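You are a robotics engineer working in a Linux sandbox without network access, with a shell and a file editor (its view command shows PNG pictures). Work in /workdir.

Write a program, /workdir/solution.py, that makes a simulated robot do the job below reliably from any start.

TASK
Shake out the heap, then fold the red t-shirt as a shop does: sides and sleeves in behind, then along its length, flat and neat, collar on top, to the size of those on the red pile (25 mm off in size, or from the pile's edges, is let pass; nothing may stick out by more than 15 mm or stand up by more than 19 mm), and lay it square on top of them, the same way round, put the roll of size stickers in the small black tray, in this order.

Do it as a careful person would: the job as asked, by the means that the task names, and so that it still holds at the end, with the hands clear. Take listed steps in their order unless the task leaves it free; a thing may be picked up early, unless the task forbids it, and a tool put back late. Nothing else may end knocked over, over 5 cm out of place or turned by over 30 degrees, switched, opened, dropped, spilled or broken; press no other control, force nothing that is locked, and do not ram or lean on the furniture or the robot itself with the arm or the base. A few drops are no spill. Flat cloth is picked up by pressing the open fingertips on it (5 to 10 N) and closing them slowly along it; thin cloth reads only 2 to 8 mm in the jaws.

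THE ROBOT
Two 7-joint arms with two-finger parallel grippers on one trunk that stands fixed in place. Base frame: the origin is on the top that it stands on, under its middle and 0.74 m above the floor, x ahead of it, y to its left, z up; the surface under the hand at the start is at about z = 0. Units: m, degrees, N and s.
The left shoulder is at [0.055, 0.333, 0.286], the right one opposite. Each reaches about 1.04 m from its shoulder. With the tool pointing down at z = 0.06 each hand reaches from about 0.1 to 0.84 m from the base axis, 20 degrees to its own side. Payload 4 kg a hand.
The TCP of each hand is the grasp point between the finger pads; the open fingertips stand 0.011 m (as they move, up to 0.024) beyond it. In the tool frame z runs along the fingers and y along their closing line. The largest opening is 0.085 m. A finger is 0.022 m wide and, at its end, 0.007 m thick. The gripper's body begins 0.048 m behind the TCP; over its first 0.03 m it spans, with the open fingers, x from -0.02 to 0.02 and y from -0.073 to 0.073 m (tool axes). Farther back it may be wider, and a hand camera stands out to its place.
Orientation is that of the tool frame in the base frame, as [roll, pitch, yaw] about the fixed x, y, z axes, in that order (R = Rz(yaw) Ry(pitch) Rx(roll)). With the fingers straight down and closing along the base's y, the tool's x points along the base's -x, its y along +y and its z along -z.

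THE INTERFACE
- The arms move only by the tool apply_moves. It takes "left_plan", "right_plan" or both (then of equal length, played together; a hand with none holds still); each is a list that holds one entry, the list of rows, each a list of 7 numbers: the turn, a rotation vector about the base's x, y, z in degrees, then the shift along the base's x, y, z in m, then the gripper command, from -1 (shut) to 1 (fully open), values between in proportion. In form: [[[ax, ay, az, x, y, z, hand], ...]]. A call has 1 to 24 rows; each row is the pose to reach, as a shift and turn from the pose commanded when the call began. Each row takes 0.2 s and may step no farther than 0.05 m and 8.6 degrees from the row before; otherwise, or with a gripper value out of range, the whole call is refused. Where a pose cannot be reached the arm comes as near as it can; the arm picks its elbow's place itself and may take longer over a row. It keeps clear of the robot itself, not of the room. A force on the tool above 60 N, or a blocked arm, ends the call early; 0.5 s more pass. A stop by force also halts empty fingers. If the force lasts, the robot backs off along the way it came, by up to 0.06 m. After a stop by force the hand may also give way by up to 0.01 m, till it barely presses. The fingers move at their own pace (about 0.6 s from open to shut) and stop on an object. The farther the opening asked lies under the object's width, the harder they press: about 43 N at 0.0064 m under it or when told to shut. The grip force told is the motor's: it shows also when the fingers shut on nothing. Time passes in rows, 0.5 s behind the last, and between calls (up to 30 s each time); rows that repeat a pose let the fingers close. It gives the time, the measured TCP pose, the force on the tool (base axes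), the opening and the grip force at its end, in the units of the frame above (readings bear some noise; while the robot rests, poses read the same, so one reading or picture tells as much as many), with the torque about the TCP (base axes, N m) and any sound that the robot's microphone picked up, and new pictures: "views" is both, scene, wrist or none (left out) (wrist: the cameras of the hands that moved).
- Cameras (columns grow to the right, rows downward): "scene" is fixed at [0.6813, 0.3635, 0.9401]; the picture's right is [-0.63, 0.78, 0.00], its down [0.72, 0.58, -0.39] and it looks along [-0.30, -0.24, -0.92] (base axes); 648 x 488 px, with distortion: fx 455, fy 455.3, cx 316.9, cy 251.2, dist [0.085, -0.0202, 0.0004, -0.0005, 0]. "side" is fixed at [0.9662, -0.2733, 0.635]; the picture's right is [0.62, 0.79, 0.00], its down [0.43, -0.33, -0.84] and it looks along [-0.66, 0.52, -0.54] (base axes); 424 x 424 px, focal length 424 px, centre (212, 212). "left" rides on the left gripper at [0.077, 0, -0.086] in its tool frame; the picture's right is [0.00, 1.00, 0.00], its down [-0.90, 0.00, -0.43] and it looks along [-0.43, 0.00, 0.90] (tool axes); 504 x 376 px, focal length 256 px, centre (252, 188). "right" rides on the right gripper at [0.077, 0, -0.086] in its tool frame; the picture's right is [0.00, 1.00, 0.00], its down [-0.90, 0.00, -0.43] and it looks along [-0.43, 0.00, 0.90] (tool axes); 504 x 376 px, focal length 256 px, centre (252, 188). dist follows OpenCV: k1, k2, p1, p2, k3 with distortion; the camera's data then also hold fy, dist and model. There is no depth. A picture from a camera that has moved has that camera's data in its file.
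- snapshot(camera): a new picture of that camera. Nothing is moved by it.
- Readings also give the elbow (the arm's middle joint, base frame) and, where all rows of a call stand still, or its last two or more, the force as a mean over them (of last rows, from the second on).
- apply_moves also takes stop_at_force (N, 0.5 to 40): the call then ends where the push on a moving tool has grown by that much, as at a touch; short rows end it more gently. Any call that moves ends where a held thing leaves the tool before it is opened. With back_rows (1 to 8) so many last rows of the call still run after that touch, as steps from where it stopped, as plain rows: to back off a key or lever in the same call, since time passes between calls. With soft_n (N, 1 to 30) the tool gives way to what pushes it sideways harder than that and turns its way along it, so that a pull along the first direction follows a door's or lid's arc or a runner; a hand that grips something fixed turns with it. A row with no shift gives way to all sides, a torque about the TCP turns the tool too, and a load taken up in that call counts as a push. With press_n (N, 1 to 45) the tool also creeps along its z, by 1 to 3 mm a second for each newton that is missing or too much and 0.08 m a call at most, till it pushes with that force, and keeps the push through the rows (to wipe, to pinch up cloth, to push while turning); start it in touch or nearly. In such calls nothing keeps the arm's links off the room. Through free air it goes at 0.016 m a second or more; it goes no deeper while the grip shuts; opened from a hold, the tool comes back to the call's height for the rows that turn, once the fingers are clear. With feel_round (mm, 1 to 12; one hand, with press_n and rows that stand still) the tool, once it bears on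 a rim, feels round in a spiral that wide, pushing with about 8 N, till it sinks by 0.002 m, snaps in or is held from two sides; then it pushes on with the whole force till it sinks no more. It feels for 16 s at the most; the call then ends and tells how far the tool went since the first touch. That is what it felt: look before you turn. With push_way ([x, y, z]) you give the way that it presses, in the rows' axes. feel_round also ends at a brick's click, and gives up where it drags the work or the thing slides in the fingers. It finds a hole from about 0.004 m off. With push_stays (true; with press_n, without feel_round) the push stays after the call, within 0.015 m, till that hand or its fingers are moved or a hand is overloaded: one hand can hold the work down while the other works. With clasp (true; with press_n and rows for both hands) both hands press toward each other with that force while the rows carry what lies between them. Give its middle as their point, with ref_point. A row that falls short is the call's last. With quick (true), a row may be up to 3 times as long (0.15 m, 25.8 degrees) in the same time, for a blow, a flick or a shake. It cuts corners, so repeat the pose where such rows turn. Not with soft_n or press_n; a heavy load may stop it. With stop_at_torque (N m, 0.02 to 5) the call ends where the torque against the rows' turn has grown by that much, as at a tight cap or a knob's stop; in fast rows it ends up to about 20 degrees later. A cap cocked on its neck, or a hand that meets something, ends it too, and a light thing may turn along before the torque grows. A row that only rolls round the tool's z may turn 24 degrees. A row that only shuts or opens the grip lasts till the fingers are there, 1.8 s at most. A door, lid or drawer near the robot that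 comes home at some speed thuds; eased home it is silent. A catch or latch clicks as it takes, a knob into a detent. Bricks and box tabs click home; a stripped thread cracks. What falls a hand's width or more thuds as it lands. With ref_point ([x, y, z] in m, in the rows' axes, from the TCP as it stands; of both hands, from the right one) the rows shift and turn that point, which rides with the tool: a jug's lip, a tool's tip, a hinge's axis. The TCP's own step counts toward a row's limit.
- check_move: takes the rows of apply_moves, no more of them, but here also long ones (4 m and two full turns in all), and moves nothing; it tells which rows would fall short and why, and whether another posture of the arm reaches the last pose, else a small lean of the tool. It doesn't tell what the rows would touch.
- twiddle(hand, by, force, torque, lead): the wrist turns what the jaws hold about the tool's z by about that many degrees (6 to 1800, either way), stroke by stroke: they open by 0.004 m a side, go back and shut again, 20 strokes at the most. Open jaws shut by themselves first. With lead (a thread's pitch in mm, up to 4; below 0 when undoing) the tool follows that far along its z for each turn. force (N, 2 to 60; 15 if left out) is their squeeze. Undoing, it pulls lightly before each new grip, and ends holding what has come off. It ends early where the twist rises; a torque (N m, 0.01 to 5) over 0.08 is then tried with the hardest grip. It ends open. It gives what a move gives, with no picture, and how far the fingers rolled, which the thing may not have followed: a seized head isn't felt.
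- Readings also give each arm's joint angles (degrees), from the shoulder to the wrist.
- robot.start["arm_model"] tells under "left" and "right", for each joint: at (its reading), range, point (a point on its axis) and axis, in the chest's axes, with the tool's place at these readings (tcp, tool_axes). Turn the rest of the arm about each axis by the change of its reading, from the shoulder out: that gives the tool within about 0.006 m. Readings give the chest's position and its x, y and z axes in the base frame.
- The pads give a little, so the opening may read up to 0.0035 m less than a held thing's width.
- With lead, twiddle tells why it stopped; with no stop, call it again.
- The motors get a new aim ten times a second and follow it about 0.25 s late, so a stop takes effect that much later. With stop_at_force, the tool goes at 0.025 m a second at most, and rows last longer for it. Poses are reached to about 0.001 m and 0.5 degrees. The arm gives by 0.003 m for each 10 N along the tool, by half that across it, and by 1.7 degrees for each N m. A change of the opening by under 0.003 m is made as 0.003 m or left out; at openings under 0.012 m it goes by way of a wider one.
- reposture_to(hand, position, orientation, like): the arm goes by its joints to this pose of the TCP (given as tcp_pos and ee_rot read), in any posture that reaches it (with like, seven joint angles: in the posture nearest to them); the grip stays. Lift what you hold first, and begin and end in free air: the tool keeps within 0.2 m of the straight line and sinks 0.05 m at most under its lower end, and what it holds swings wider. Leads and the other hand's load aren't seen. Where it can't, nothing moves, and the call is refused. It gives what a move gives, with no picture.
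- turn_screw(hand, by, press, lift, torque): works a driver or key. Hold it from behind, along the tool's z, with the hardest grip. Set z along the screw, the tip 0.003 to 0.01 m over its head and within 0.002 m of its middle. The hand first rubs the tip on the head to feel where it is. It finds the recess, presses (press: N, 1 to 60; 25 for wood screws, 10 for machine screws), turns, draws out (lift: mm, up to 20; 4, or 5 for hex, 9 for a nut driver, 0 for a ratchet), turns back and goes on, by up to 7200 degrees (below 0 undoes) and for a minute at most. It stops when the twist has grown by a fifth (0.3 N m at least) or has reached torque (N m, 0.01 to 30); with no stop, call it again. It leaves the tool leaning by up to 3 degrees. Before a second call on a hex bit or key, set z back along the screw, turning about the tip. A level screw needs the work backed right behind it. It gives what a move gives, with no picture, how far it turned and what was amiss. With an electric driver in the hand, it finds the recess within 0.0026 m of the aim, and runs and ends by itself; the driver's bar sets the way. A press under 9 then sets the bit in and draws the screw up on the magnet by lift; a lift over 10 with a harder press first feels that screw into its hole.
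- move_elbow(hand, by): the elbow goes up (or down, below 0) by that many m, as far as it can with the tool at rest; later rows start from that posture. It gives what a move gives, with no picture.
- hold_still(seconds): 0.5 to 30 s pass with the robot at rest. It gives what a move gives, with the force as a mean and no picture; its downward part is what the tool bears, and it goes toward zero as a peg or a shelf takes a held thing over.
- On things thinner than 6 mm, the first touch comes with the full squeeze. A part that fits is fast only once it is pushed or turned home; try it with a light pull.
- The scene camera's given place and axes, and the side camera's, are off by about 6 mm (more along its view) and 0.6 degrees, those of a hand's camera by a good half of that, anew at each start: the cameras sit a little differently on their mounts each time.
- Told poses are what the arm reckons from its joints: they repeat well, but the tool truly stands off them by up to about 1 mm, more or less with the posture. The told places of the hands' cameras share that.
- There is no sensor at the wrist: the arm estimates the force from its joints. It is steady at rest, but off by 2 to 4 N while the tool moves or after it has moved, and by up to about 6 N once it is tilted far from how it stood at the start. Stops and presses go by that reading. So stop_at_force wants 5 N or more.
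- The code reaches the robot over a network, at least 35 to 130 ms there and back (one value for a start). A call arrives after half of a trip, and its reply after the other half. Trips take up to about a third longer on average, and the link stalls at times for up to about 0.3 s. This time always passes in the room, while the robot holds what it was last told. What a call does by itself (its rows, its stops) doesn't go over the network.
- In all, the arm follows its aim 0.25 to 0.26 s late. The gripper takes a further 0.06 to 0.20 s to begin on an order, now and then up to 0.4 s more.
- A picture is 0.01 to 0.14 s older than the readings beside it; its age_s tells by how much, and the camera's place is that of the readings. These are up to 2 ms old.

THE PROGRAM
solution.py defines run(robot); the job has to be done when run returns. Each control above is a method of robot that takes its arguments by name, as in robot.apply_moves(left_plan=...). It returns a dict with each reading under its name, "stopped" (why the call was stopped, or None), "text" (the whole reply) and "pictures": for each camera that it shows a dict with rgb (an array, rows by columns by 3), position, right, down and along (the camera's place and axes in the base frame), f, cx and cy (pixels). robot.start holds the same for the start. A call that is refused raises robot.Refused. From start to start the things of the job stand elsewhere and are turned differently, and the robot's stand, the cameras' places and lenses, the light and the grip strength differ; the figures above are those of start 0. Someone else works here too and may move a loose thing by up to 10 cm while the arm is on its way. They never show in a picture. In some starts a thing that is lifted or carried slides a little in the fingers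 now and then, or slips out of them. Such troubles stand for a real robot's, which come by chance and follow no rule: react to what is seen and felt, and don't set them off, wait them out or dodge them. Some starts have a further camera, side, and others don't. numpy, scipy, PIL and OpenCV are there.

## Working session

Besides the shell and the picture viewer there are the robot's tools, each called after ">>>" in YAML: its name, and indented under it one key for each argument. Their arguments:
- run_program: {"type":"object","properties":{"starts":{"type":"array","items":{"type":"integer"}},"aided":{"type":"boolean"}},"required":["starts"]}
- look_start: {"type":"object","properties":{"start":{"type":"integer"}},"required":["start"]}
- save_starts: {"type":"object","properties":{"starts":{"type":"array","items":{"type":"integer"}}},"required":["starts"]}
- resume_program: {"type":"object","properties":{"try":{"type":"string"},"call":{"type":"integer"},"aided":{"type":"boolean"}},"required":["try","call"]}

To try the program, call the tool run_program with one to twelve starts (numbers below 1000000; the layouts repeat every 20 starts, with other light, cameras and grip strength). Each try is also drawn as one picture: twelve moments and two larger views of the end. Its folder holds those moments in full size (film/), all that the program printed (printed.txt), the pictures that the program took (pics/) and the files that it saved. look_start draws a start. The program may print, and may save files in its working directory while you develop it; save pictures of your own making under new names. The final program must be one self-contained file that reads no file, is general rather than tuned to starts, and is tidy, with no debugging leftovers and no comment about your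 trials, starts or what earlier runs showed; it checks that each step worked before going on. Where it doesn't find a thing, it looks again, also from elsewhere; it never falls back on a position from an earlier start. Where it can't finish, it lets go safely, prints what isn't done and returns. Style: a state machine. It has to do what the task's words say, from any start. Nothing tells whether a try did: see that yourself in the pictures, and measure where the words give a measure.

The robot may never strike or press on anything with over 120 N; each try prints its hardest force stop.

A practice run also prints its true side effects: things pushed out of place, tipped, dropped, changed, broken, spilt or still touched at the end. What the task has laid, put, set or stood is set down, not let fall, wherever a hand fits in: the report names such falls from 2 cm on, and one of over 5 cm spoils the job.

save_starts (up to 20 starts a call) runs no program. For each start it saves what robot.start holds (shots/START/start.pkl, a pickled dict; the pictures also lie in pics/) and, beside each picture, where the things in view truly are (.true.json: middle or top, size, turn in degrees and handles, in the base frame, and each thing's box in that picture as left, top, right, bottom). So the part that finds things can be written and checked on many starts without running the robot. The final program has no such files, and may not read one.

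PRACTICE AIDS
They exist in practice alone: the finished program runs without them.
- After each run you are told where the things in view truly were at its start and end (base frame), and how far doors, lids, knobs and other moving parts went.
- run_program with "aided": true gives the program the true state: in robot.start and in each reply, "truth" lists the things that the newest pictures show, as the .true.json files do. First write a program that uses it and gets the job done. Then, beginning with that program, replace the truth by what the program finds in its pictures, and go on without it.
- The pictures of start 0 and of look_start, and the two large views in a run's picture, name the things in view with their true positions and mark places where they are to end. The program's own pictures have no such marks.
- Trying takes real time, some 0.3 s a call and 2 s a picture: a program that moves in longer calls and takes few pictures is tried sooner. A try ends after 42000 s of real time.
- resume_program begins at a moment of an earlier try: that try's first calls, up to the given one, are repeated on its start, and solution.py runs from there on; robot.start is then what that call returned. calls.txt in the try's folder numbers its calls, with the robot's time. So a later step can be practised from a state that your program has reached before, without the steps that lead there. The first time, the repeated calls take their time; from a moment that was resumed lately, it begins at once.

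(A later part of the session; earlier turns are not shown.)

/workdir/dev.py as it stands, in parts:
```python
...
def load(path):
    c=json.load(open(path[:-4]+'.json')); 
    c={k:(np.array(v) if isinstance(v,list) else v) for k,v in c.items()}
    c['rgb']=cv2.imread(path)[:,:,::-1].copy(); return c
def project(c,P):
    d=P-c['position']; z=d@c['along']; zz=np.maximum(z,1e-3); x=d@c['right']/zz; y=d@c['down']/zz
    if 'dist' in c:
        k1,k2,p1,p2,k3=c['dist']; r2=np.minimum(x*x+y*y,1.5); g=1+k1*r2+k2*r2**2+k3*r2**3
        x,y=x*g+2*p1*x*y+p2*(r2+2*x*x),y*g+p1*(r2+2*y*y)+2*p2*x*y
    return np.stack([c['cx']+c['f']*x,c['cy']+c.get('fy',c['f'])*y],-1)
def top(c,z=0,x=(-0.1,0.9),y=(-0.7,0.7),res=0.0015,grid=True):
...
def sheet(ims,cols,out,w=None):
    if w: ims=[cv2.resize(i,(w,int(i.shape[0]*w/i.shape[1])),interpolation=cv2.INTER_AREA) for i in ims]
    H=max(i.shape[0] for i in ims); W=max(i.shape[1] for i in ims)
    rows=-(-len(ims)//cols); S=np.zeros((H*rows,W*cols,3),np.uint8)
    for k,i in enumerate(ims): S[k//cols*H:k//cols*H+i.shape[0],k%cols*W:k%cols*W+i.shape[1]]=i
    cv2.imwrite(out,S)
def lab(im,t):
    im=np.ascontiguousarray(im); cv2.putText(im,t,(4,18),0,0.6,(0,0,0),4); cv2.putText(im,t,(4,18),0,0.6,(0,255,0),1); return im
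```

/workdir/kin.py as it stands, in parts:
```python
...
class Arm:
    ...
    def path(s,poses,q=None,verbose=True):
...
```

>>> run_program:
  starts: [0,3,16,8,6,10,13]
  aided: true

```text
start 0: the program ran to its end; ended at 91 s after 30 calls; force stops 0; side effects: none; picture: runs/004_start0/film.png
truly, at the start (base frame, m): red t-shirt middle [0.494, -0.005, 0.041], its own corners (two of the hem, then the upper outer ends) [[0.399, -0.018, 0.009], [0.502, 0.017, 0.001], [0.408, -0.112, 0.008], [0.419, 0.059, 0.001]], the middle of its top edge [0.6, -0.039, 0.004], 12% lying open; roll of size stickers middle [0.647, 0.333, 0.014], turned 79.0 degrees; band tray top [0.481, 0.351, 0.004], turned 115.0 degrees; small black tray middle [0.481, 0.351, 0.013], turned 115.0 degrees; pink face towel middle [0.41, 0.616, 0.033], its own corners [[0.42, 0.584, 0.007], [0.365, 0.708, 0.027], [0.468, 0.6, 0.007], [0.384, 0.518, 0.043]], 18% lying open; towel basket middle [0.395, 0.62, 0.05], turned 90.0 degrees
truly, at the end (base frame, m): red t-shirt middle [0.354, 0.052, 0.01], its own corners (two of the hem, then the upper outer ends) [[0.216, 0.395, 0.002], [0.527, 0.13, 0.008], [0.224, -0.32, 0.017], [0.57, 0.254, 0.002]], the middle of its top edge [0.51, -0.113, 0.002], 51% lying open; roll of size stickers middle [0.647, 0.333, 0.014], turned 79.0 degrees; band tray top [0.481, 0.351, 0.004], turned 115.0 degrees; folded red t-shirt middle [0.481, -0.397, 0.029], turned 92.0 degrees; small black tray middle [0.481, 0.351, 0.013], turned 115.0 degrees; folded red t-shirt middle [0.476, -0.402, 0.009], turned 89.0 degrees

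start 3: the program ran to its end; ended at 104 s after 30 calls; force stops 1, the hardest at 73 N; side effects: none; picture: runs/004_start3/film.png
truly, at the start (base frame, m): red t-shirt middle [0.494, -0.005, 0.041], its own corners (two of the hem, then the upper outer ends) [[0.399, -0.018, 0.009], [0.502, 0.017, 0.001], [0.408, -0.112, 0.008], [0.419, 0.059, 0.001]], the middle of its top edge [0.6, -0.039, 0.004], 12% lying open; roll of size stickers middle [0.642, 0.337, 0.014], turned 95.0 degrees; band tray top [0.505, 0.343, 0.004], turned 108.0 degrees; small black tray middle [0.505, 0.343, 0.013], turned 108.0 degrees; pink face towel middle [0.41, 0.616, 0.033], its own corners [[0.42, 0.584, 0.007], [0.365, 0.708, 0.027], [0.468, 0.6, 0.007], [0.384, 0.518, 0.043]], 18% lying open; towel basket middle [0.395, 0.62, 0.05], turned 90.0 degrees
truly, at the end (base frame, m): red t-shirt middle [0.345, -0.101, 0.014], its own corners (two of the hem, then the upper outer ends) [[0.246, 0.235, 0.005], [0.551, 0.142, 0.002], [0.572, -0.223, 0.004], [0.379, -0.173, 0.005]], the middle of its top edge [0.3, -0.19, 0.011], 51% lying open; roll of size stickers middle [0.642, 0.337, 0.014], turned 95.0 degrees; band tray top [0.505, 0.343, 0.004], turned 108.0 degrees; folded red t-shirt middle [0.475, -0.398, 0.029], turned 102.0 degrees; small black tray middle [0.505, 0.343, 0.013], turned 108.0 degrees; folded red t-shirt middle [0.474, -0.408, 0.009], turned 99.0 degrees

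start 16: the program ran to its end; ended at 68 s after 19 calls; force stops 0; side effects: none; picture: runs/004_start16/film.png
truly, at the start (base frame, m): red t-shirt middle [0.494, -0.005, 0.041], its own corners (two of the hem, then the upper outer ends) [[0.399, -0.018, 0.009], [0.502, 0.017, 0.001], [0.408, -0.112, 0.008], [0.419, 0.059, 0.001]], the middle of its top edge [0.6, -0.039, 0.004], 12% lying open; roll of size stickers middle [0.656, 0.321, 0.014], turned 84.0 degrees; band tray top [0.496, 0.363, 0.004], turned 87.0 degrees; small black tray middle [0.496, 0.363, 0.013], turned 87.0 degrees; pink face towel middle [0.41, 0.616, 0.033], its own corners [[0.42, 0.584, 0.007], [0.365, 0.708, 0.027], [0.468, 0.6, 0.007], [0.384, 0.518, 0.043]], 18% lying open; towel basket middle [0.395, 0.62, 0.05], turned 90.0 degrees
truly, at the end (base frame, m): red t-shirt middle [0.396, -0.009, 0.008], its own corners (two of the hem, then the upper outer ends) [[0.205, 0.383, 0.002], [0.491, 0.078, 0.017], [0.227, -0.368, 0.002], [0.687, 0.131, 0.011]], the middle of its top edge [0.541, -0.214, 0.005], 62% lying open; roll of size stickers middle [0.656, 0.321, 0.014], turned 84.0 degrees; band tray top [0.496, 0.363, 0.004], turned 87.0 degrees; folded red t-shirt middle [0.501, -0.391, 0.029], turned 92.0 degrees; small black tray middle [0.496, 0.363, 0.013], turned 87.0 degrees; folded red t-shirt middle [0.497, -0.397, 0.009], turned 90.0 degrees

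start 8: the program ran to its end; ended at 108 s after 33 calls; force stops 0; side effects: none; picture: runs/004_start8/film.png
truly, at the start (base frame, m): red t-shirt middle [0.494, -0.005, 0.041], its own corners (two of the hem, then the upper outer ends) [[0.399, -0.018, 0.009], [0.502, 0.017, 0.001], [0.408, -0.112, 0.008], [0.419, 0.059, 0.001]], the middle of its top edge [0.6, -0.039, 0.004], 12% lying open; roll of size stickers middle [0.695, 0.315, 0.014], turned 81.0 degrees; band tray top [0.489, 0.347, 0.004], turned 81.0 degrees; small black tray middle [0.489, 0.347, 0.013], turned 81.0 degrees; folded red t-shirt middle [0.463, -0.398, 0.029], turned 80.0 degrees
truly, at the end (base frame, m): red t-shirt middle [0.55, -0.294, 0.046], its own corners (two of the hem, then the upper outer ends) [[0.552, -0.191, 0.002], [0.652, -0.318, 0.046], [0.228, -0.326, 0.007], [0.716, -0.211, 0.001]], the middle of its top edge [0.568, -0.312, 0.055], 25% lying open; roll of size stickers middle [0.695, 0.315, 0.014], turned 81.0 degrees; band tray top [0.489, 0.347, 0.004], turned 81.0 degrees; folded red t-shirt middle [0.463, -0.398, 0.029], turned 80.0 degrees; small black tray middle [0.489, 0.347, 0.013], turned 81.0 degrees; folded red t-shirt middle [0.459, -0.401, 0.009], turned 77.0 degrees

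start 6: the program ran to its end; ended at 94 s after 30 calls; force stops 0; side effects: none; picture: runs/004_start6/film.png
truly, at the start (base frame, m): red t-shirt middle [0.506, -0.035, 0.041], its own corners (two of the hem, then the upper outer ends) [[0.601, -0.022, 0.009], [0.498, -0.057, 0.001], [0.592, 0.072, 0.008], [0.581, -0.099, 0.001]], the middle of its top edge [0.4, -0.001, 0.004], 12% lying open; roll of size stickers middle [0.659, 0.32, 0.014], turned 102.0 degrees; band tray top [0.494, 0.361, 0.004], turned 59.0 degrees; small black tray middle [0.494, 0.361, 0.013], turned 59.0 degrees; pink face towel middle [0.41, 0.616, 0.033], its own corners [[0.42, 0.584, 0.007], [0.365, 0.708, 0.027], [0.468, 0.6, 0.007], [0.384, 0.518, 0.043]], 18% lying open; towel basket middle [0.395, 0.62, 0.05], turned 90.0 degrees
truly, at the end (base frame, m): red t-shirt middle [0.317, -0.016, 0.008], its own corners (two of the hem, then the upper outer ends) [[0.298, 0.245, 0.002], [0.379, -0.161, 0.017], [0.416, -0.218, 0.001], [0.485, 0.244, 0.007]], the middle of its top edge [0.532, -0.074, 0.003], 54% lying open; roll of size stickers middle [0.659, 0.32, 0.014], turned 102.0 degrees; band tray top [0.494, 0.361, 0.004], turned 59.0 degrees; folded red t-shirt middle [0.465, -0.405, 0.029], turned 81.0 degrees; small black tray middle [0.494, 0.361, 0.013], turned 59.0 degrees; folded red t-shirt middle [0.461, -0.406, 0.009], turned 79.0 degrees

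start 10: the program ran to its end; ended at 65 s after 19 calls; force stops 1, the hardest at 68 N; side effects: none; picture: runs/004_start10/film.png
truly, at the start (base frame, m): red t-shirt middle [0.506, -0.035, 0.041], its own corners (two of the hem, then the upper outer ends) [[0.601, -0.022, 0.009], [0.498, -0.057, 0.001], [0.592, 0.072, 0.008], [0.581, -0.099, 0.001]], the middle of its top edge [0.4, -0.001, 0.004], 12% lying open; roll of size stickers middle [0.652, 0.304, 0.014], turned 72.0 degrees; band tray top [0.526, 0.353, 0.004], turned 76.0 degrees; small black tray middle [0.526, 0.353, 0.013], turned 76.0 degrees; pink face towel middle [0.41, 0.616, 0.033], its own corners [[0.42, 0.584, 0.007], [0.365, 0.708, 0.027], [0.468, 0.6, 0.007], [0.384, 0.518, 0.043]], 18% lying open; towel basket middle [0.395, 0.62, 0.05], turned 90.0 degrees
truly, at the end (base frame, m): red t-shirt middle [0.508, -0.338, 0.051], its own corners (two of the hem, then the upper outer ends) [[0.428, -0.13, 0.013], [0.612, -0.361, 0.043], [0.252, -0.399, 0.071], [0.549, -0.193, 0.001]], the middle of its top edge [0.583, -0.453, 0.084], 26% lying open; roll of size stickers middle [0.652, 0.304, 0.014], turned 72.0 degrees; band tray top [0.526, 0.353, 0.004], turned 76.0 degrees; folded red t-shirt middle [0.447, -0.406, 0.029], turned 83.0 degrees; small black tray middle [0.526, 0.353, 0.013], turned 76.0 degrees; folded red t-shirt middle [0.443, -0.406, 0.009], turned 80.0 degrees

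start 13: the program ran to its end; ended at 105 s after 33 calls; force stops 0; side effects: none; picture: runs/004_start13/film.png
truly, at the start (base frame, m): red t-shirt middle [0.506, -0.035, 0.041], its own corners (two of the hem, then the upper outer ends) [[0.601, -0.022, 0.009], [0.498, -0.057, 0.001], [0.592, 0.072, 0.008], [0.581, -0.099, 0.001]], the middle of its top edge [0.4, -0.001, 0.004], 12% lying open; roll of size stickers middle [0.693, 0.326, 0.014], turned 105.0 degrees; band tray top [0.516, 0.354, 0.004], turned 93.0 degrees; small black tray middle [0.516, 0.354, 0.013], turned 93.0 degrees; pink face towel middle [0.41, 0.616, 0.033], its own corners [[0.42, 0.584, 0.007], [0.365, 0.708, 0.027], [0.468, 0.6, 0.007], [0.384, 0.518, 0.043]], 18% lying open; towel basket middle [0.395, 0.62, 0.05], turned 90.0 degrees; folded red t-shirt middle [0.436, -0.39, 0.029], turned 107.0 degrees
truly, at the end (base frame, m): red t-shirt middle [0.369, -0.024, 0.009], its own corners (two of the hem, then the upper outer ends) [[0.265, 0.236, 0.002], [0.343, -0.199, 0.011], [0.511, -0.253, 0.051], [0.558, 0.273, 0.008]], the middle of its top edge [0.624, -0.077, 0.002], 66% lying open; roll of size stickers middle [0.693, 0.326, 0.014], turned 105.0 degrees; band tray top [0.516, 0.354, 0.004], turned 93.0 degrees; folded red t-shirt middle [0.412, -0.395, 0.029], turned 109.0 degrees; folded red t-shirt middle [0.445, -0.398, 0.009], turned 106.0 degrees; small black tray middle [0.516, 0.354, 0.013], turned 93.0 degrees
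```

```bash
cd /workdir; cat runs/004_start0/log.txt
```

```text
home t=16.4 real=57 ('l', [0.4198, 0.2698, 0.4206], [-0.1, -0.6, 0.2], 0.0852) ('r', [0.4205, -0.27, 0.4202], [0.7, 1.6, -0.6], 0.0852)
     [[0.399, -0.018, 0.009], [0.502, 0.017, 0.001], [0.408, -0.112, 0.008], [0.419, 0.059, 0.001]] neck [0.6, -0.039, 0.004] top 0.131 open 0.12
[7.8, 6.9, -1.5, 78.2, 0.0, 94.6, -9.3] [9.8, 7.1, 0.8, 78.1, -0.3, 94.8, -9.0]
look t=18.4 real=69 ('l', [0.4203, 0.2708, 0.4197], [0.2, -0.8, 0.2], 0.0852) ('r', [0.4199, -0.2694, 0.4193], [0.7, -0.5, -0.2], 0.0852)
     [[0.399, -0.018, 0.009], [0.502, 0.017, 0.001], [0.408, -0.112, 0.008], [0.419, 0.059, 0.001]] neck [0.6, -0.039, 0.004] top 0.131 open 0.12
pinched t=35.6 real=1240 ('l', [0.45, 0.4299, 0.3594], [-0.3, -1.6, -0.4], 0.0852) ('r', [0.4138, -0.1055, 0.0277], [1.7, -1.2, 8.2], 0.0048)
     [[0.399, -0.018, 0.009], [0.502, 0.017, 0.001], [0.408, -0.111, 0.012], [0.419, 0.059, 0.001]] neck [0.6, -0.04, 0.004] top 0.131 open 0.11
up t=40.6 real=1392 ('l', [0.4501, 0.4299, 0.3593], [-0.3, -1.6, -0.6], 0.0852) ('r', [0.4483, -0.0302, 0.946], [1.8, 0.1, -3.1], 0.004)
     [[0.501, 0.063, 0.219], [0.451, -0.053, 0.441], [0.459, -0.02, 0.938], [0.486, -0.092, 0.295]] neck [0.441, 0.058, 0.613] top 0.971 open 0.07
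near t=42.1 real=1432 ('l', [0.4502, 0.2494, 0.299], [0.0, -2.5, -0.8], 0.0852) ('r', [0.4481, -0.0305, 0.9462], [1.8, -0.1, -3.3], 0.004)
     [[0.432, 0.039, 0.22], [0.485, -0.063, 0.442], [0.459, -0.02, 0.939], [0.534, -0.073, 0.296]] neck [0.408, 0.019, 0.612] top 0.972 open 0.07
pre t=43.9 real=1479 ('l', [0.5338, 0.0218, 0.3151], [-0.4, -1.2, -3.3], 0.0852) ('r', [0.4481, -0.0306, 0.9463], [1.7, -0.1, -3.2], 0.004)
     [[0.476, 0.0, 0.22], [0.469, -0.065, 0.442], [0.459, -0.02, 0.939], [0.514, -0.087, 0.296]] neck [0.418, 0.036, 0.613] top 0.972 open 0.07
grab t=47.0 real=1577 ('l', [0.5344, -0.0783, 0.3151], [-0.8, -2.0, -2.0], 0.0032) ('r', [0.4481, -0.0305, 0.9463], [1.7, -0.2, -3.5], 0.004)
     [[0.511, -0.107, 0.226], [0.445, -0.06, 0.441], [0.459, -0.02, 0.939], [0.463, -0.122, 0.298]] neck [0.461, 0.05, 0.612] top 0.971 open 0.07
spread 0.638 t=52.4 real=1821 ('l', [0.6002, 0.3186, 0.6191], [-0.5, -2.2, -3.2], 0.0032) ('r', [0.5986, -0.3187, 0.6171], [-0.9, 1.9, -2.6], 0.0044)
     [[0.572, 0.339, 0.514], [0.608, 0.151, 0.337], [0.601, -0.321, 0.6], [0.619, 0.286, 0.295]] neck [0.611, -0.08, 0.325] top 0.665 open 0.15
laid t=57.4 real=2001 ('l', [0.2397, 0.3192, 0.0497], [0.9, -1.3, 1.1], 0.0032) ('r', [0.2379, -0.3188, 0.0468], [1.7, -0.5, 1.3], 0.004)
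     [[0.216, 0.393, 0.002], [0.527, 0.13, 0.008], [0.227, -0.322, 0.034], [0.57, 0.254, 0.002]] neck [0.51, -0.113, 0.002] top 0.1 open 0.49
flat t=63.8 real=2110 ('l', [0.42, 0.2699, 0.4196], [-1.3, 0.2, 0.6], 0.0852) ('r', [0.4186, -0.2704, 0.4164], [1.1, -0.3, -1.8], 0.0852)
     [[0.216, 0.395, 0.002], [0.527, 0.13, 0.008], [0.224, -0.32, 0.017], [0.57, 0.254, 0.002]] neck [0.51, -0.113, 0.002] top 0.068 open 0.51
  short left 0.094 0.3 None [-51.6, 8.0, -47.2, 145.0, 11.9, 30.4, -5.8] ['left hand out of reach, approached as far as the arm can: row 2 (row 2: joint 4 at its end (1 is at the shoulder); short by 0.023 m and 0.0 degrees)', "left joints allow a turn about the tool's z of: [280.0, -170.0]", "right joints allow a turn about the tool's z of: [160.0, -240.0]"]
  short right 0.068 0.5 None [52.9, 56.8, 20.8, 56.0, -18.9, 70.2, -34.3] ['left hand out of reach, approached as far as the arm can: row 2 (row 2: joint 4 at its end (1 is at the shoulder); short by 0.023 m and 0.0 degrees)', "left joints allow a turn about the tool's z of: [280.0, -170.0]", "right joints allow a turn about the tool's z of: [160.0, -240.0]"]
pinched t=72.2 real=2137 ('l', [0.2454, 0.3556, 0.1161], [0.1, -2.1, 0.6], 0.0076) ('r', [0.5148, 0.1224, 0.0851], [0.4, -0.2, -0.4], 0.008)
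     [[0.216, 0.395, 0.002], [0.527, 0.13, 0.008], [0.224, -0.32, 0.017], [0.57, 0.254, 0.002]] neck [0.51, -0.113, 0.002] top 0.068 open 0.51
hang t=76.6 real=2157 ('l', [0.4488, 0.2001, 0.6591], [-0.8, 0.5, -0.8], 0.0) ('r', [0.4497, -0.2, 0.6601], [0.9, 0.0, -2.1], 0.0)
     [[0.216, 0.395, 0.002], [0.527, 0.13, 0.008], [0.224, -0.32, 0.017], [0.57, 0.254, 0.002]] neck [0.51, -0.113, 0.002] top 0.068 open 0.51
laid t=84.1 real=2190 ('l', [0.1689, 0.2002, 0.0335], [0.9, -1.0, 1.3], 0.0) ('r', [0.1705, -0.1994, 0.0348], [0.9, 0.0, -0.6], 0.0)
     [[0.216, 0.395, 0.002], [0.527, 0.13, 0.008], [0.224, -0.32, 0.017], [0.57, 0.254, 0.002]] neck [0.51, -0.113, 0.002] top 0.068 open 0.51
flat2 t=91.3 real=2215 ('l', [0.419, 0.2695, 0.4189], [-1.2, -0.3, -0.3], 0.0852) ('r', [0.42, -0.2688, 0.4189], [0.8, -1.4, -0.8], 0.0852)
     [[0.216, 0.395, 0.002], [0.527, 0.13, 0.008], [0.224, -0.32, 0.017], [0.57, 0.254, 0.002]] neck [0.51, -0.113, 0.002] top 0.068 open 0.51
```

```bash
cd /workdir; for s in 3 16 8 6 10 13; do echo == $s; grep -v "^     " runs/004_start$s/log.txt | sed -E "s/\('l', //; s/\('r', //" | cut -c1-175 | awk '/short/{print;next}{print $1,$2,$3,$4}' | tr '\n' ';'; echo; done; python3 - <<'E'
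from dev import *
ims=[]
for s in (0,3,16,8,6,10,13):
    d=f'runs/004_start{s}/pics/'
    fs=sorted(glob.glob(d+'*scene.png'))
    looks=[f for f in fs if os.path.exists(f.replace('scene','left')) and abs(load(f.replace('scene','left'))['position'][2]-0.506)<0.01][1:]
    for f in looks:
        if s==0 and f!=looks[0]: continue
        l=top(load(f.replace('scene','left')),x=(0.0,0.85),y=(-0.5,0.5),res=0.002); r=top(load(f.replace('scene','right')),x=(0.0,0.85),y=(-0.5,0.5),res=0.002)
        l[:,250:]=r[:,250:]
        ims.append(lab(l,f[9:]))
sheet(ims,4,'pics/a.png')
E
```

```text
== 3
home t=15.8 real=52 [0.4201,;[11.8, 7.1, 3.0, 78.1,;look t=17.9 real=63 [0.4199,;pinched t=35.8 real=1200 [0.4498,;up t=40.9 real=1346 [0.4499,;near t=42.4 real=1382 [0.4491,;pre t=44.0 real=1423 [0.5521,;grab t=47.2 real=1509 [0.5513,;spread 0.651 t=52.7 real=1684;laid t=58.2 real=1898 [0.2407,;flat t=66.1 real=1983 [0.4194,;  short left 0.02 0.3 stopped in row 4 (right hand): the force on the tool passed its limit at 73 N (the readings are from after the stop); the commanded pose is now the measu;  short right 0.055 0.8 stopped in row 4 (right hand): the force on the tool passed its limit at 73 N (the readings are from after the stop); the commanded pose is now the mea;pinched t=82.4 real=2487 [0.4929,;hang t=88.2 real=2640 [0.4481,;laid t=96.6 real=2868 [0.1682,;flat2 t=103.4 real=2961 [0.418,;
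== 16
home t=17.6 real=72 [0.4197,;[6.8, 7.1, -3.1, 78.2,;look t=19.6 real=89 [0.4203,;pinched t=35.6 real=1160 [0.4504,;up t=40.5 real=1310 [0.4504,;near t=41.9 real=1347 [0.4498,;pre t=43.2 real=1381 [0.4411,;grab t=50.4 real=1587 [0.4411,;spread 0.707 t=55.7 real=1780;laid t=61.0 real=1947 [0.2404,;flat t=67.9 real=2030 [0.4201,;
== 8
home t=17.0 real=60 [0.4195,;[12.5, 6.8, 3.9, 78.5,;look t=19.1 real=72 [0.4202,;pinched t=35.9 real=1189 [0.4503,;up t=40.9 real=1345 [0.4503,;laid t=45.7 real=1474 [0.4503,;  short left 0.064 0.3 None [31.9, 73.0, 7.7, 1.2, -7.5, 105.8, -33.3] ['left hand out of reach, approached as far as the arm can: row 5 (row 5: joint 4 at its end (1 is at th;  short left 0.154 0.4 None [32.1, 73.7, 7.7, 1.2, -7.5, 104.8, -33.5] ['left hand out of reach, approached as far as the arm can: row 1 (row 1: joint 4 at its end (1 is at th;pinched t=58.3 real=1903 [0.6621,;spread 0.640 t=63.8 real=2057;laid t=69.3 real=2227 [0.2416,;flat t=76.5 real=2297 [0.421,;  short left 0.046 0.6 None [46.5, 74.6, -3.3, 1.4, 3.3, 103.5, -46.2] ['left hand out of reach, approached as far as the arm can: row 6 (row 6: joint 4 at its end (1 is at th;  short right 0.004 0.4 None [2.0, 39.4, 2.4, 70.8, -1.9, 69.8, 0.9] ['left hand out of reach, approached as far as the arm can: row 6 (row 6: joint 4 at its end (1 is at the ;  short left 0.132 0.6 None [46.8, 75.3, -1.5, 1.5, 1.5, 102.5, -46.5] ['left hand out of reach, approached as far as the arm can: row 1 (row 1: joint 4 at its end (1 is at th;  short right 0.118 0.5 None [2.0, 42.1, 2.3, 74.8, -2.0, 63.2, 0.9] ['left hand out of reach, approached as far as the arm can: row 1 (row 1: joint 4 at its end (1 is at the ;pinched t=88.4 real=2418 [0.5495,;hang t=93.4 real=2461 [0.4494,;laid t=100.8 real=2491 [0.1698,;flat2 t=107.9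 real=2512 [0.4197,;
== 6
home t=17.2 real=58 [0.4197,;[7.9, 7.0, -1.9, 78.3,;look t=19.2 real=70 [0.4202,;pinched t=35.1 real=1143 [0.4501,;up t=40.3 real=1309 [0.4502,;near t=41.8 real=1344 [0.45,;pre t=43.0 real=1370 [0.5236,;grab t=50.1 real=1540 [0.5231,;spread 0.663 t=55.9 real=1755;  short right 0.006 0.6 None [26.7, 33.5, 37.4, 141.1, -33.2, 32.6, 69.6] ["left joints allow a turn about the tool's z of: [250.0, -310.0]", "right joints allow a turn about ;laid t=60.4 real=1912 [0.2387,;flat t=67.2 real=1986 [0.4202,;pinched t=76.1 real=2129 [0.5112,;hang t=80.0 real=2229 [0.4495,;  short left 0.006 1.5 None [29.0, 36.6, -27.7, 138.8, 30.3, 29.5, -83.7] ["left joints allow a turn about the tool's z of: [330.0, -230.0]", "right joints allow a turn about ;laid t=86.4 real=2404 [0.172,;  short left 0.006 1.3 None [-14.0, 5.9, -50.7, 138.3, 7.2, 42.5, -42.3] ["left joints allow a turn about the tool's z of: [320.0, -130.0]", "right joints allow a turn about t;flat2 t=93.6 real=2512 [0.4202,;
== 10
home t=16.2 real=57 [0.4205,;[12.4, 7.1, 4.0, 78.1,;look t=18.2 real=67 [0.4192,;pinched t=36.7 real=1212 [0.4497,;  short right 0.006 0.7 None [19.3, -2.5, -11.8, 42.2, -11.1, 51.3, 6.3] ["left joints allow a turn about the tool's z of: [140.0, -310.0]", "right joints allow a turn about t;up t=41.9 real=1356 [0.4498,;near t=43.3 real=1388 [0.449,;pre t=44.7 real=1419 [0.3819,;grab t=47.9 real=1491 [0.3824,;spread 0.754 t=53.5 real=1663;  short left 0.016 1.3 stopped in row 19 (right hand): the force on the tool passed its limit at 68 N (the readings are from after the stop); the commanded pose is now the mea;  short right 0.032 2.9 stopped in row 19 (right hand): the force on the tool passed its limit at 68 N (the readings are from after the stop); the commanded pose is now the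 me;laid t=58.6 real=1870 [0.2542,;flat t=65.1 real=1980 [0.4202,;
== 13
home t=15.8 real=52 [0.4194,;[8.9, 6.8, -0.5, 78.4,;look t=17.9 real=64 [0.4204,;pinched t=34.2 real=1200 [0.4505,;up t=39.5 real=1355 [0.4506,;  short right 0.006 0.6 None [30.7, -3.5, -25.6, 112.1, -1.5, 71.5, -6.2] ["right joints allow a turn about the tool's z of: [170.0, -180.0]"];laid t=44.2 real=1476 [0.4505,;pinched t=62.3 real=2155 [0.6721,;  short left 0.007 1.0 None [15.1, 16.6, -3.7, 92.8, -2.6, 51.1, 12.2] ["left joints allow a turn about the tool's z of: [220.0, -240.0]", "right joints allow a turn about the;spread 0.640 t=67.2 real=2309;laid t=71.8 real=2479 [0.2428,;flat t=78.9 real=2582 [0.4206,;pinched t=87.9 real=2693 [0.5132,;hang t=91.7 real=2855 [0.4484,;laid t=98.2 real=3049 [0.1698,;flat2 t=105.1 real=3149 [0.4187,;
```

View /workdir/pics/a.png

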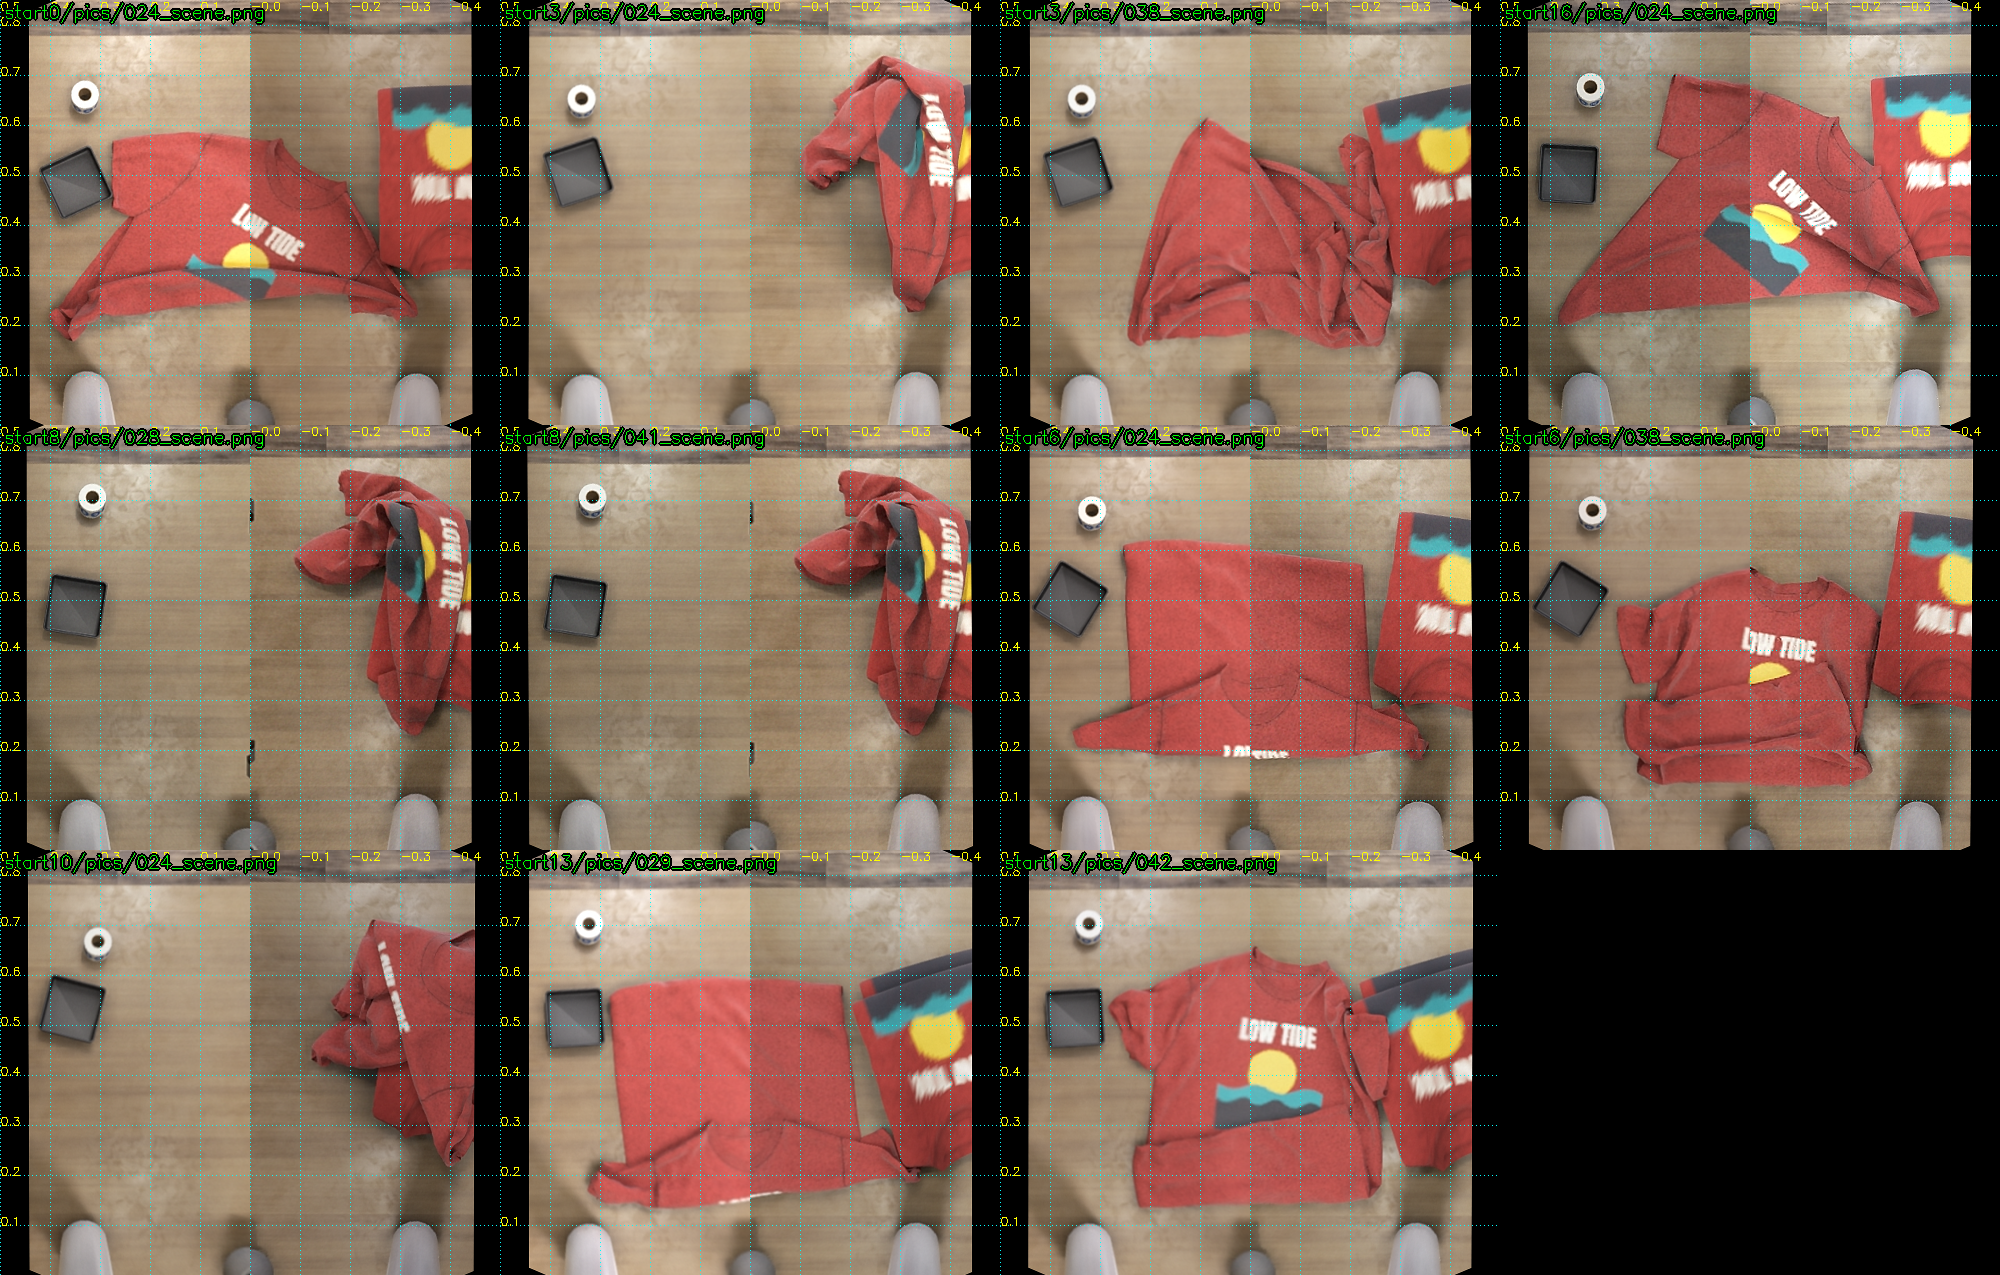

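```bash
cd /workdir; for s in 6 13; do tail -n 14 runs/004_start$s/log.txt | grep -v short | cut -c1-170; done; cat runs/004_start13/calls.txt | awk '{printf "%s:%s ",$1,$2}'; ls runs/004_start13/pics/*.png | xargs -n1 basename | tr '\n' ' '; python3 - <<'E'
from dev import *
ims=[]
for s,ns in ((13,None),(6,None)):
    d=f'runs/004_start{s}/pics/'
    fs=sorted(glob.glob(d+'*.png'))
    for f in fs[-12:-3]:
        if 'right' in f and s==6 or 'left' in f and s==13 : continue
        ims.append(lab(cv2.resize(cv2.imread(f),(480,360)),f[9:]))
sheet(ims,4,'pics/a.png')
E
```

```text
laid t=60.4 real=1912 ('l', [0.2387, 0.3313, 0.0496], [0.1, -3.3, 1.6], 0.0043) ('r', [0.2375, -0.3332, 0.0446], [-0.7, 0.8, 0.4], 0.0043)
     [[0.546, 0.228, 0.011], [0.459, -0.186, 0.003], [0.241, -0.329, 0.027], [0.213, 0.342, 0.02]] neck [0.348, -0.004, 0.006] top 0.067 open 0.57
flat t=67.2 real=1986 ('l', [0.4202, 0.2704, 0.4198], [0.8, 0.1, 0.8], 0.0853) ('r', [0.4208, -0.2699, 0.42], [0.4, -1.6, 3.0], 0.0853)
     [[0.54, 0.225, 0.011], [0.459, -0.186, 0.004], [0.237, -0.339, 0.032], [0.246, 0.331, 0.001]] neck [0.349, -0.012, 0.006] top 0.037 open 0.6
pinched t=76.1 real=2129 ('l', [0.5112, 0.1954, 0.0268], [0.4, -1.2, 7.1], 0.0035) ('r', [0.4411, -0.1664, 0.027], [-0.7, -2.4, 7.0], 0.0032)
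     [[0.539, 0.213, 0.004], [0.457, -0.172, 0.001], [0.242, -0.337, 0.03], [0.246, 0.331, 0.001]] neck [0.354, -0.012, 0.006] top 0.036 open 0.57
hang t=80.0 real=2229 ('l', [0.4495, 0.1971, 0.6573], [-0.2, -5.5, -0.2], 0.0035) ('r', [0.4484, -0.1977, 0.6561], [-1.4, 5.0, -1.8], 0.0032)
     [[0.477, 0.249, 0.521], [0.504, -0.164, 0.438], [0.389, -0.212, 0.314], [0.438, 0.213, 0.251]] neck [0.435, -0.083, 0.217] top 0.658 open 0.15
laid t=86.4 real=2404 ('l', [0.172, 0.1943, 0.033], [2.5, -8.3, 2.1], 0.0035) ('r', [0.1723, -0.1956, 0.0339], [-0.2, 7.8, 3.8], 0.0032)
     [[0.303, 0.244, 0.002], [0.377, -0.159, 0.018], [0.416, -0.217, 0.001], [0.485, 0.244, 0.007]] neck [0.532, -0.074, 0.003] top 0.044 open 0.54
flat2 t=93.6 real=2512 ('l', [0.4202, 0.2698, 0.4193], [0.3, -0.3, -1.0], 0.0853) ('r', [0.4194, -0.2704, 0.4177], [0.7, -1.6, -0.4], 0.0853)
     [[0.298, 0.245, 0.002], [0.379, -0.161, 0.017], [0.416, -0.218, 0.001], [0.485, 0.244, 0.007]] neck [0.532, -0.074, 0.003] top 0.051 open 0.54
spread 0.640 t=67.2 real=2309 ('l', [0.5998, 0.3174, 0.6202], [1.6, -3.0, -1.6], 0.0065) ('r', [0.6004, -0.3169, 0.6202], [-1.1, 6.7, 1.0], 0.0044)
     [[0.584, 0.27, 0.137], [0.601, -0.157, 0.11], [0.616, -0.314, 0.612], [0.628, 0.307, 0.604]] neck [0.616, 0.031, 0.494] top 0.638 open 0.12
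laid t=71.8 real=2479 ('l', [0.2428, 0.3193, 0.0503], [-0.5, -5.5, -0.4], 0.0065) ('r', [0.2413, -0.3179, 0.055], [-0.8, 5.9, 14.7], 0.0044)
     [[0.542, 0.24, 0.002], [0.5, -0.168, 0.008], [0.245, -0.315, 0.038], [0.248, 0.31, 0.018]] neck [0.298, 0.032, 0.006] top 0.075 open 0.57
flat t=78.9 real=2582 ('l', [0.4206, 0.2698, 0.4197], [1.2, 0.3, 1.8], 0.0853) ('r', [0.4205, -0.2692, 0.4208], [-0.8, 0.0, 0.0], 0.0853)
     [[0.539, 0.24, 0.002], [0.501, -0.168, 0.009], [0.219, -0.326, 0.038], [0.206, 0.323, 0.01]] neck [0.302, 0.016, 0.006] top 0.045 open 0.63
pinched t=87.9 real=2693 ('l', [0.5132, 0.2121, 0.0279], [0.9, 0.8, 8.1], 0.0041) ('r', [0.4799, -0.1446, 0.0278], [3.1, 2.0, 6.8], 0.0027)
     [[0.53, 0.239, 0.001], [0.483, -0.169, 0.001], [0.219, -0.326, 0.037], [0.212, 0.323, 0.009]] neck [0.306, 0.016, 0.006] top 0.044 open 0.6
hang t=91.7 real=2855 ('l', [0.4484, 0.2003, 0.6554], [1.5, -2.4, -0.6], 0.0041) ('r', [0.4483, -0.2003, 0.6563], [1.2, 4.4, -0.6], 0.0027)
     [[0.484, 0.234, 0.511], [0.489, -0.185, 0.468], [0.471, -0.277, 0.273], [0.448, 0.229, 0.197]] neck [0.458, -0.072, 0.156] top 0.651 open 0.09
laid t=98.2 real=3049 ('l', [0.1698, 0.1982, 0.0329], [3.0, -6.7, 0.9], 0.0037) ('r', [0.1698, -0.1986, 0.0329], [2.4, 7.0, 2.1], 0.0027)
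     [[0.281, 0.249, 0.002], [0.332, -0.189, 0.009], [0.512, -0.253, 0.05], [0.564, 0.273, 0.008]] neck [0.626, -0.076, 0.002] top 0.062 open 0.66
flat2 t=105.1 real=3149 ('l', [0.4187, 0.2701, 0.4167], [-0.1, 1.1, -1.3], 0.0853) ('r', [0.418, -0.2698, 0.4167], [0.1, 0.9, -1.1], 0.0847)
     [[0.265, 0.236, 0.002], [0.343, -0.199, 0.011], [0.511, -0.253, 0.051], [0.558, 0.273, 0.008]] neck [0.624, -0.077, 0.002] top 0.061 open 0.66
1:8.0 2:15.8 3:17.9 4:20.4 5:23.1 6:24.3 7:25.8 8:34.2 9:39.5 10:44.2 11:48.2 12:49.4 13:51.8 14:53.9 15:62.3 16:64.4 17:67.2 18:67.3 19:71.8 20:75.3 21:76.8 22:78.9 23:81.1 24:82.9 25:84.3 26:87.9 27:91.7 28:91.8 29:97.2 30:98.2 31:101.1 32:102.9 33:105.1 000_left.png 000_right.png 000_scene.png 000_side.png 005_left.png 005_right.png 005_scene.png 013_left.png 013_right.png 013_scene.png 017_left.png 017_scene.png 018_left.png 023_left.png 023_right.png 023_scene.png 024_side.png 025_left.png 025_right.png 025_scene.png 029_left.png 029_right.png 029_scene.png 031_left.png 031_right.png 035_left.png 035_right.png 035_scene.png 036_side.png 039_left.png 039_right.png 039_scene.png 042_left.png 042_right.png 042_scene.png 
```

View /workdir/pics/a.png

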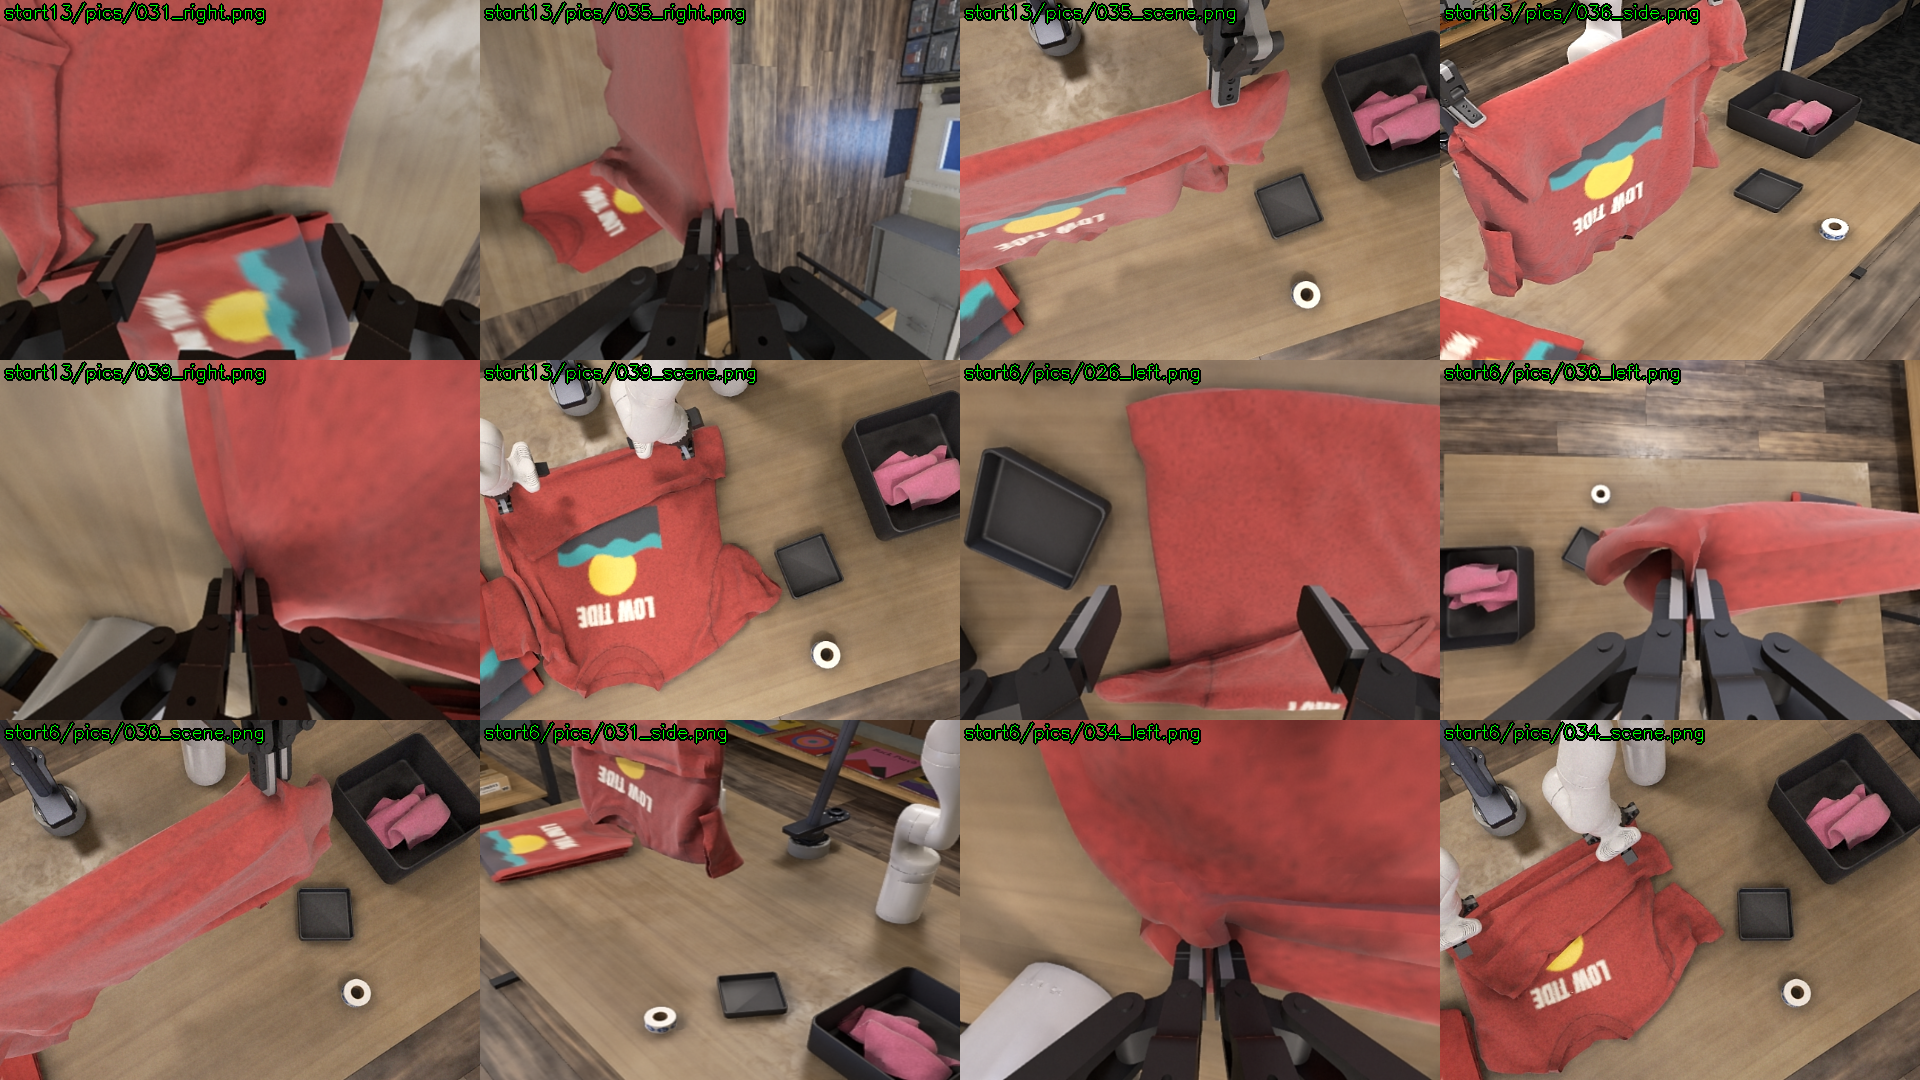

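```bash
cd /workdir; cat >> dev.py <<'E'
def mosaic(f,x=(0.0,0.85),y=(-0.5,0.5),res=0.002,z=0.0,grid=True):
    l=top(load(f.replace('scene','left')),z,x,y,res,grid); r=top(load(f.replace('scene','right')),z,x,y,res,grid)
    k=int(y[1]/res); l[:,k:]=r[:,k:]; return l
E
python3 - <<'E'
from dev import *
a=mosaic('runs/004_start16/pics/024_scene.png',(0.15,0.75),(-0.42,0.42),0.00085,0.004)
b=top(load('runs/004_start13/pics/042_scene.png'),0.004,(0.1,0.7),(-0.42,0.42),0.00085)
c=top(load('runs/004_start16/pics/024_scene.png'),0.004,(0.15,0.75),(-0.42,0.42),0.00085)
d=mosaic('runs/004_start0/pics/024_scene.png',(0.1,0.7),(-0.42,0.42),0.00085,0.004)
sheet([a,b,c,d],2,'pics/a.png')
E
grep -A1 -E "^(spread|laid|flat)" runs/004_start16/log.txt | cut -c1-170
```

```text
spread 0.707 t=55.7 real=1780 ('l', [0.6009, 0.3539, 0.6199], [0.3, -0.9, -2.3], 0.0044) ('r', [0.5985, -0.3538, 0.6179], [-2.9, 1.9, 2.4], 0.0037)
     [[0.569, 0.367, 0.619], [0.614, 0.074, 0.305], [0.601, -0.359, 0.599], [0.635, 0.147, 0.162]] neck [0.61, -0.204, 0.281] top 0.643 open 0.13
laid t=61.0 real=1947 ('l', [0.2404, 0.3537, 0.0503], [2.0, 0.0, 0.7], 0.0044) ('r', [0.2383, -0.3537, 0.0482], [0.2, 2.3, -0.5], 0.0037)
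     [[0.216, 0.363, 0.073], [0.49, 0.078, 0.017], [0.225, -0.357, 0.034], [0.687, 0.131, 0.011]] neck [0.541, -0.214, 0.005] top 0.077 open 0.6
flat t=67.9 real=2030 ('l', [0.4201, 0.27, 0.4203], [0.2, 0.3, 0.0], 0.0851) ('r', [0.4187, -0.2705, 0.4174], [0.1, 2.1, -0.5], 0.0851)
     [[0.205, 0.383, 0.002], [0.491, 0.078, 0.017], [0.227, -0.368, 0.002], [0.687, 0.131, 0.011]] neck [0.541, -0.214, 0.005] top 0.051 open 0.62
```

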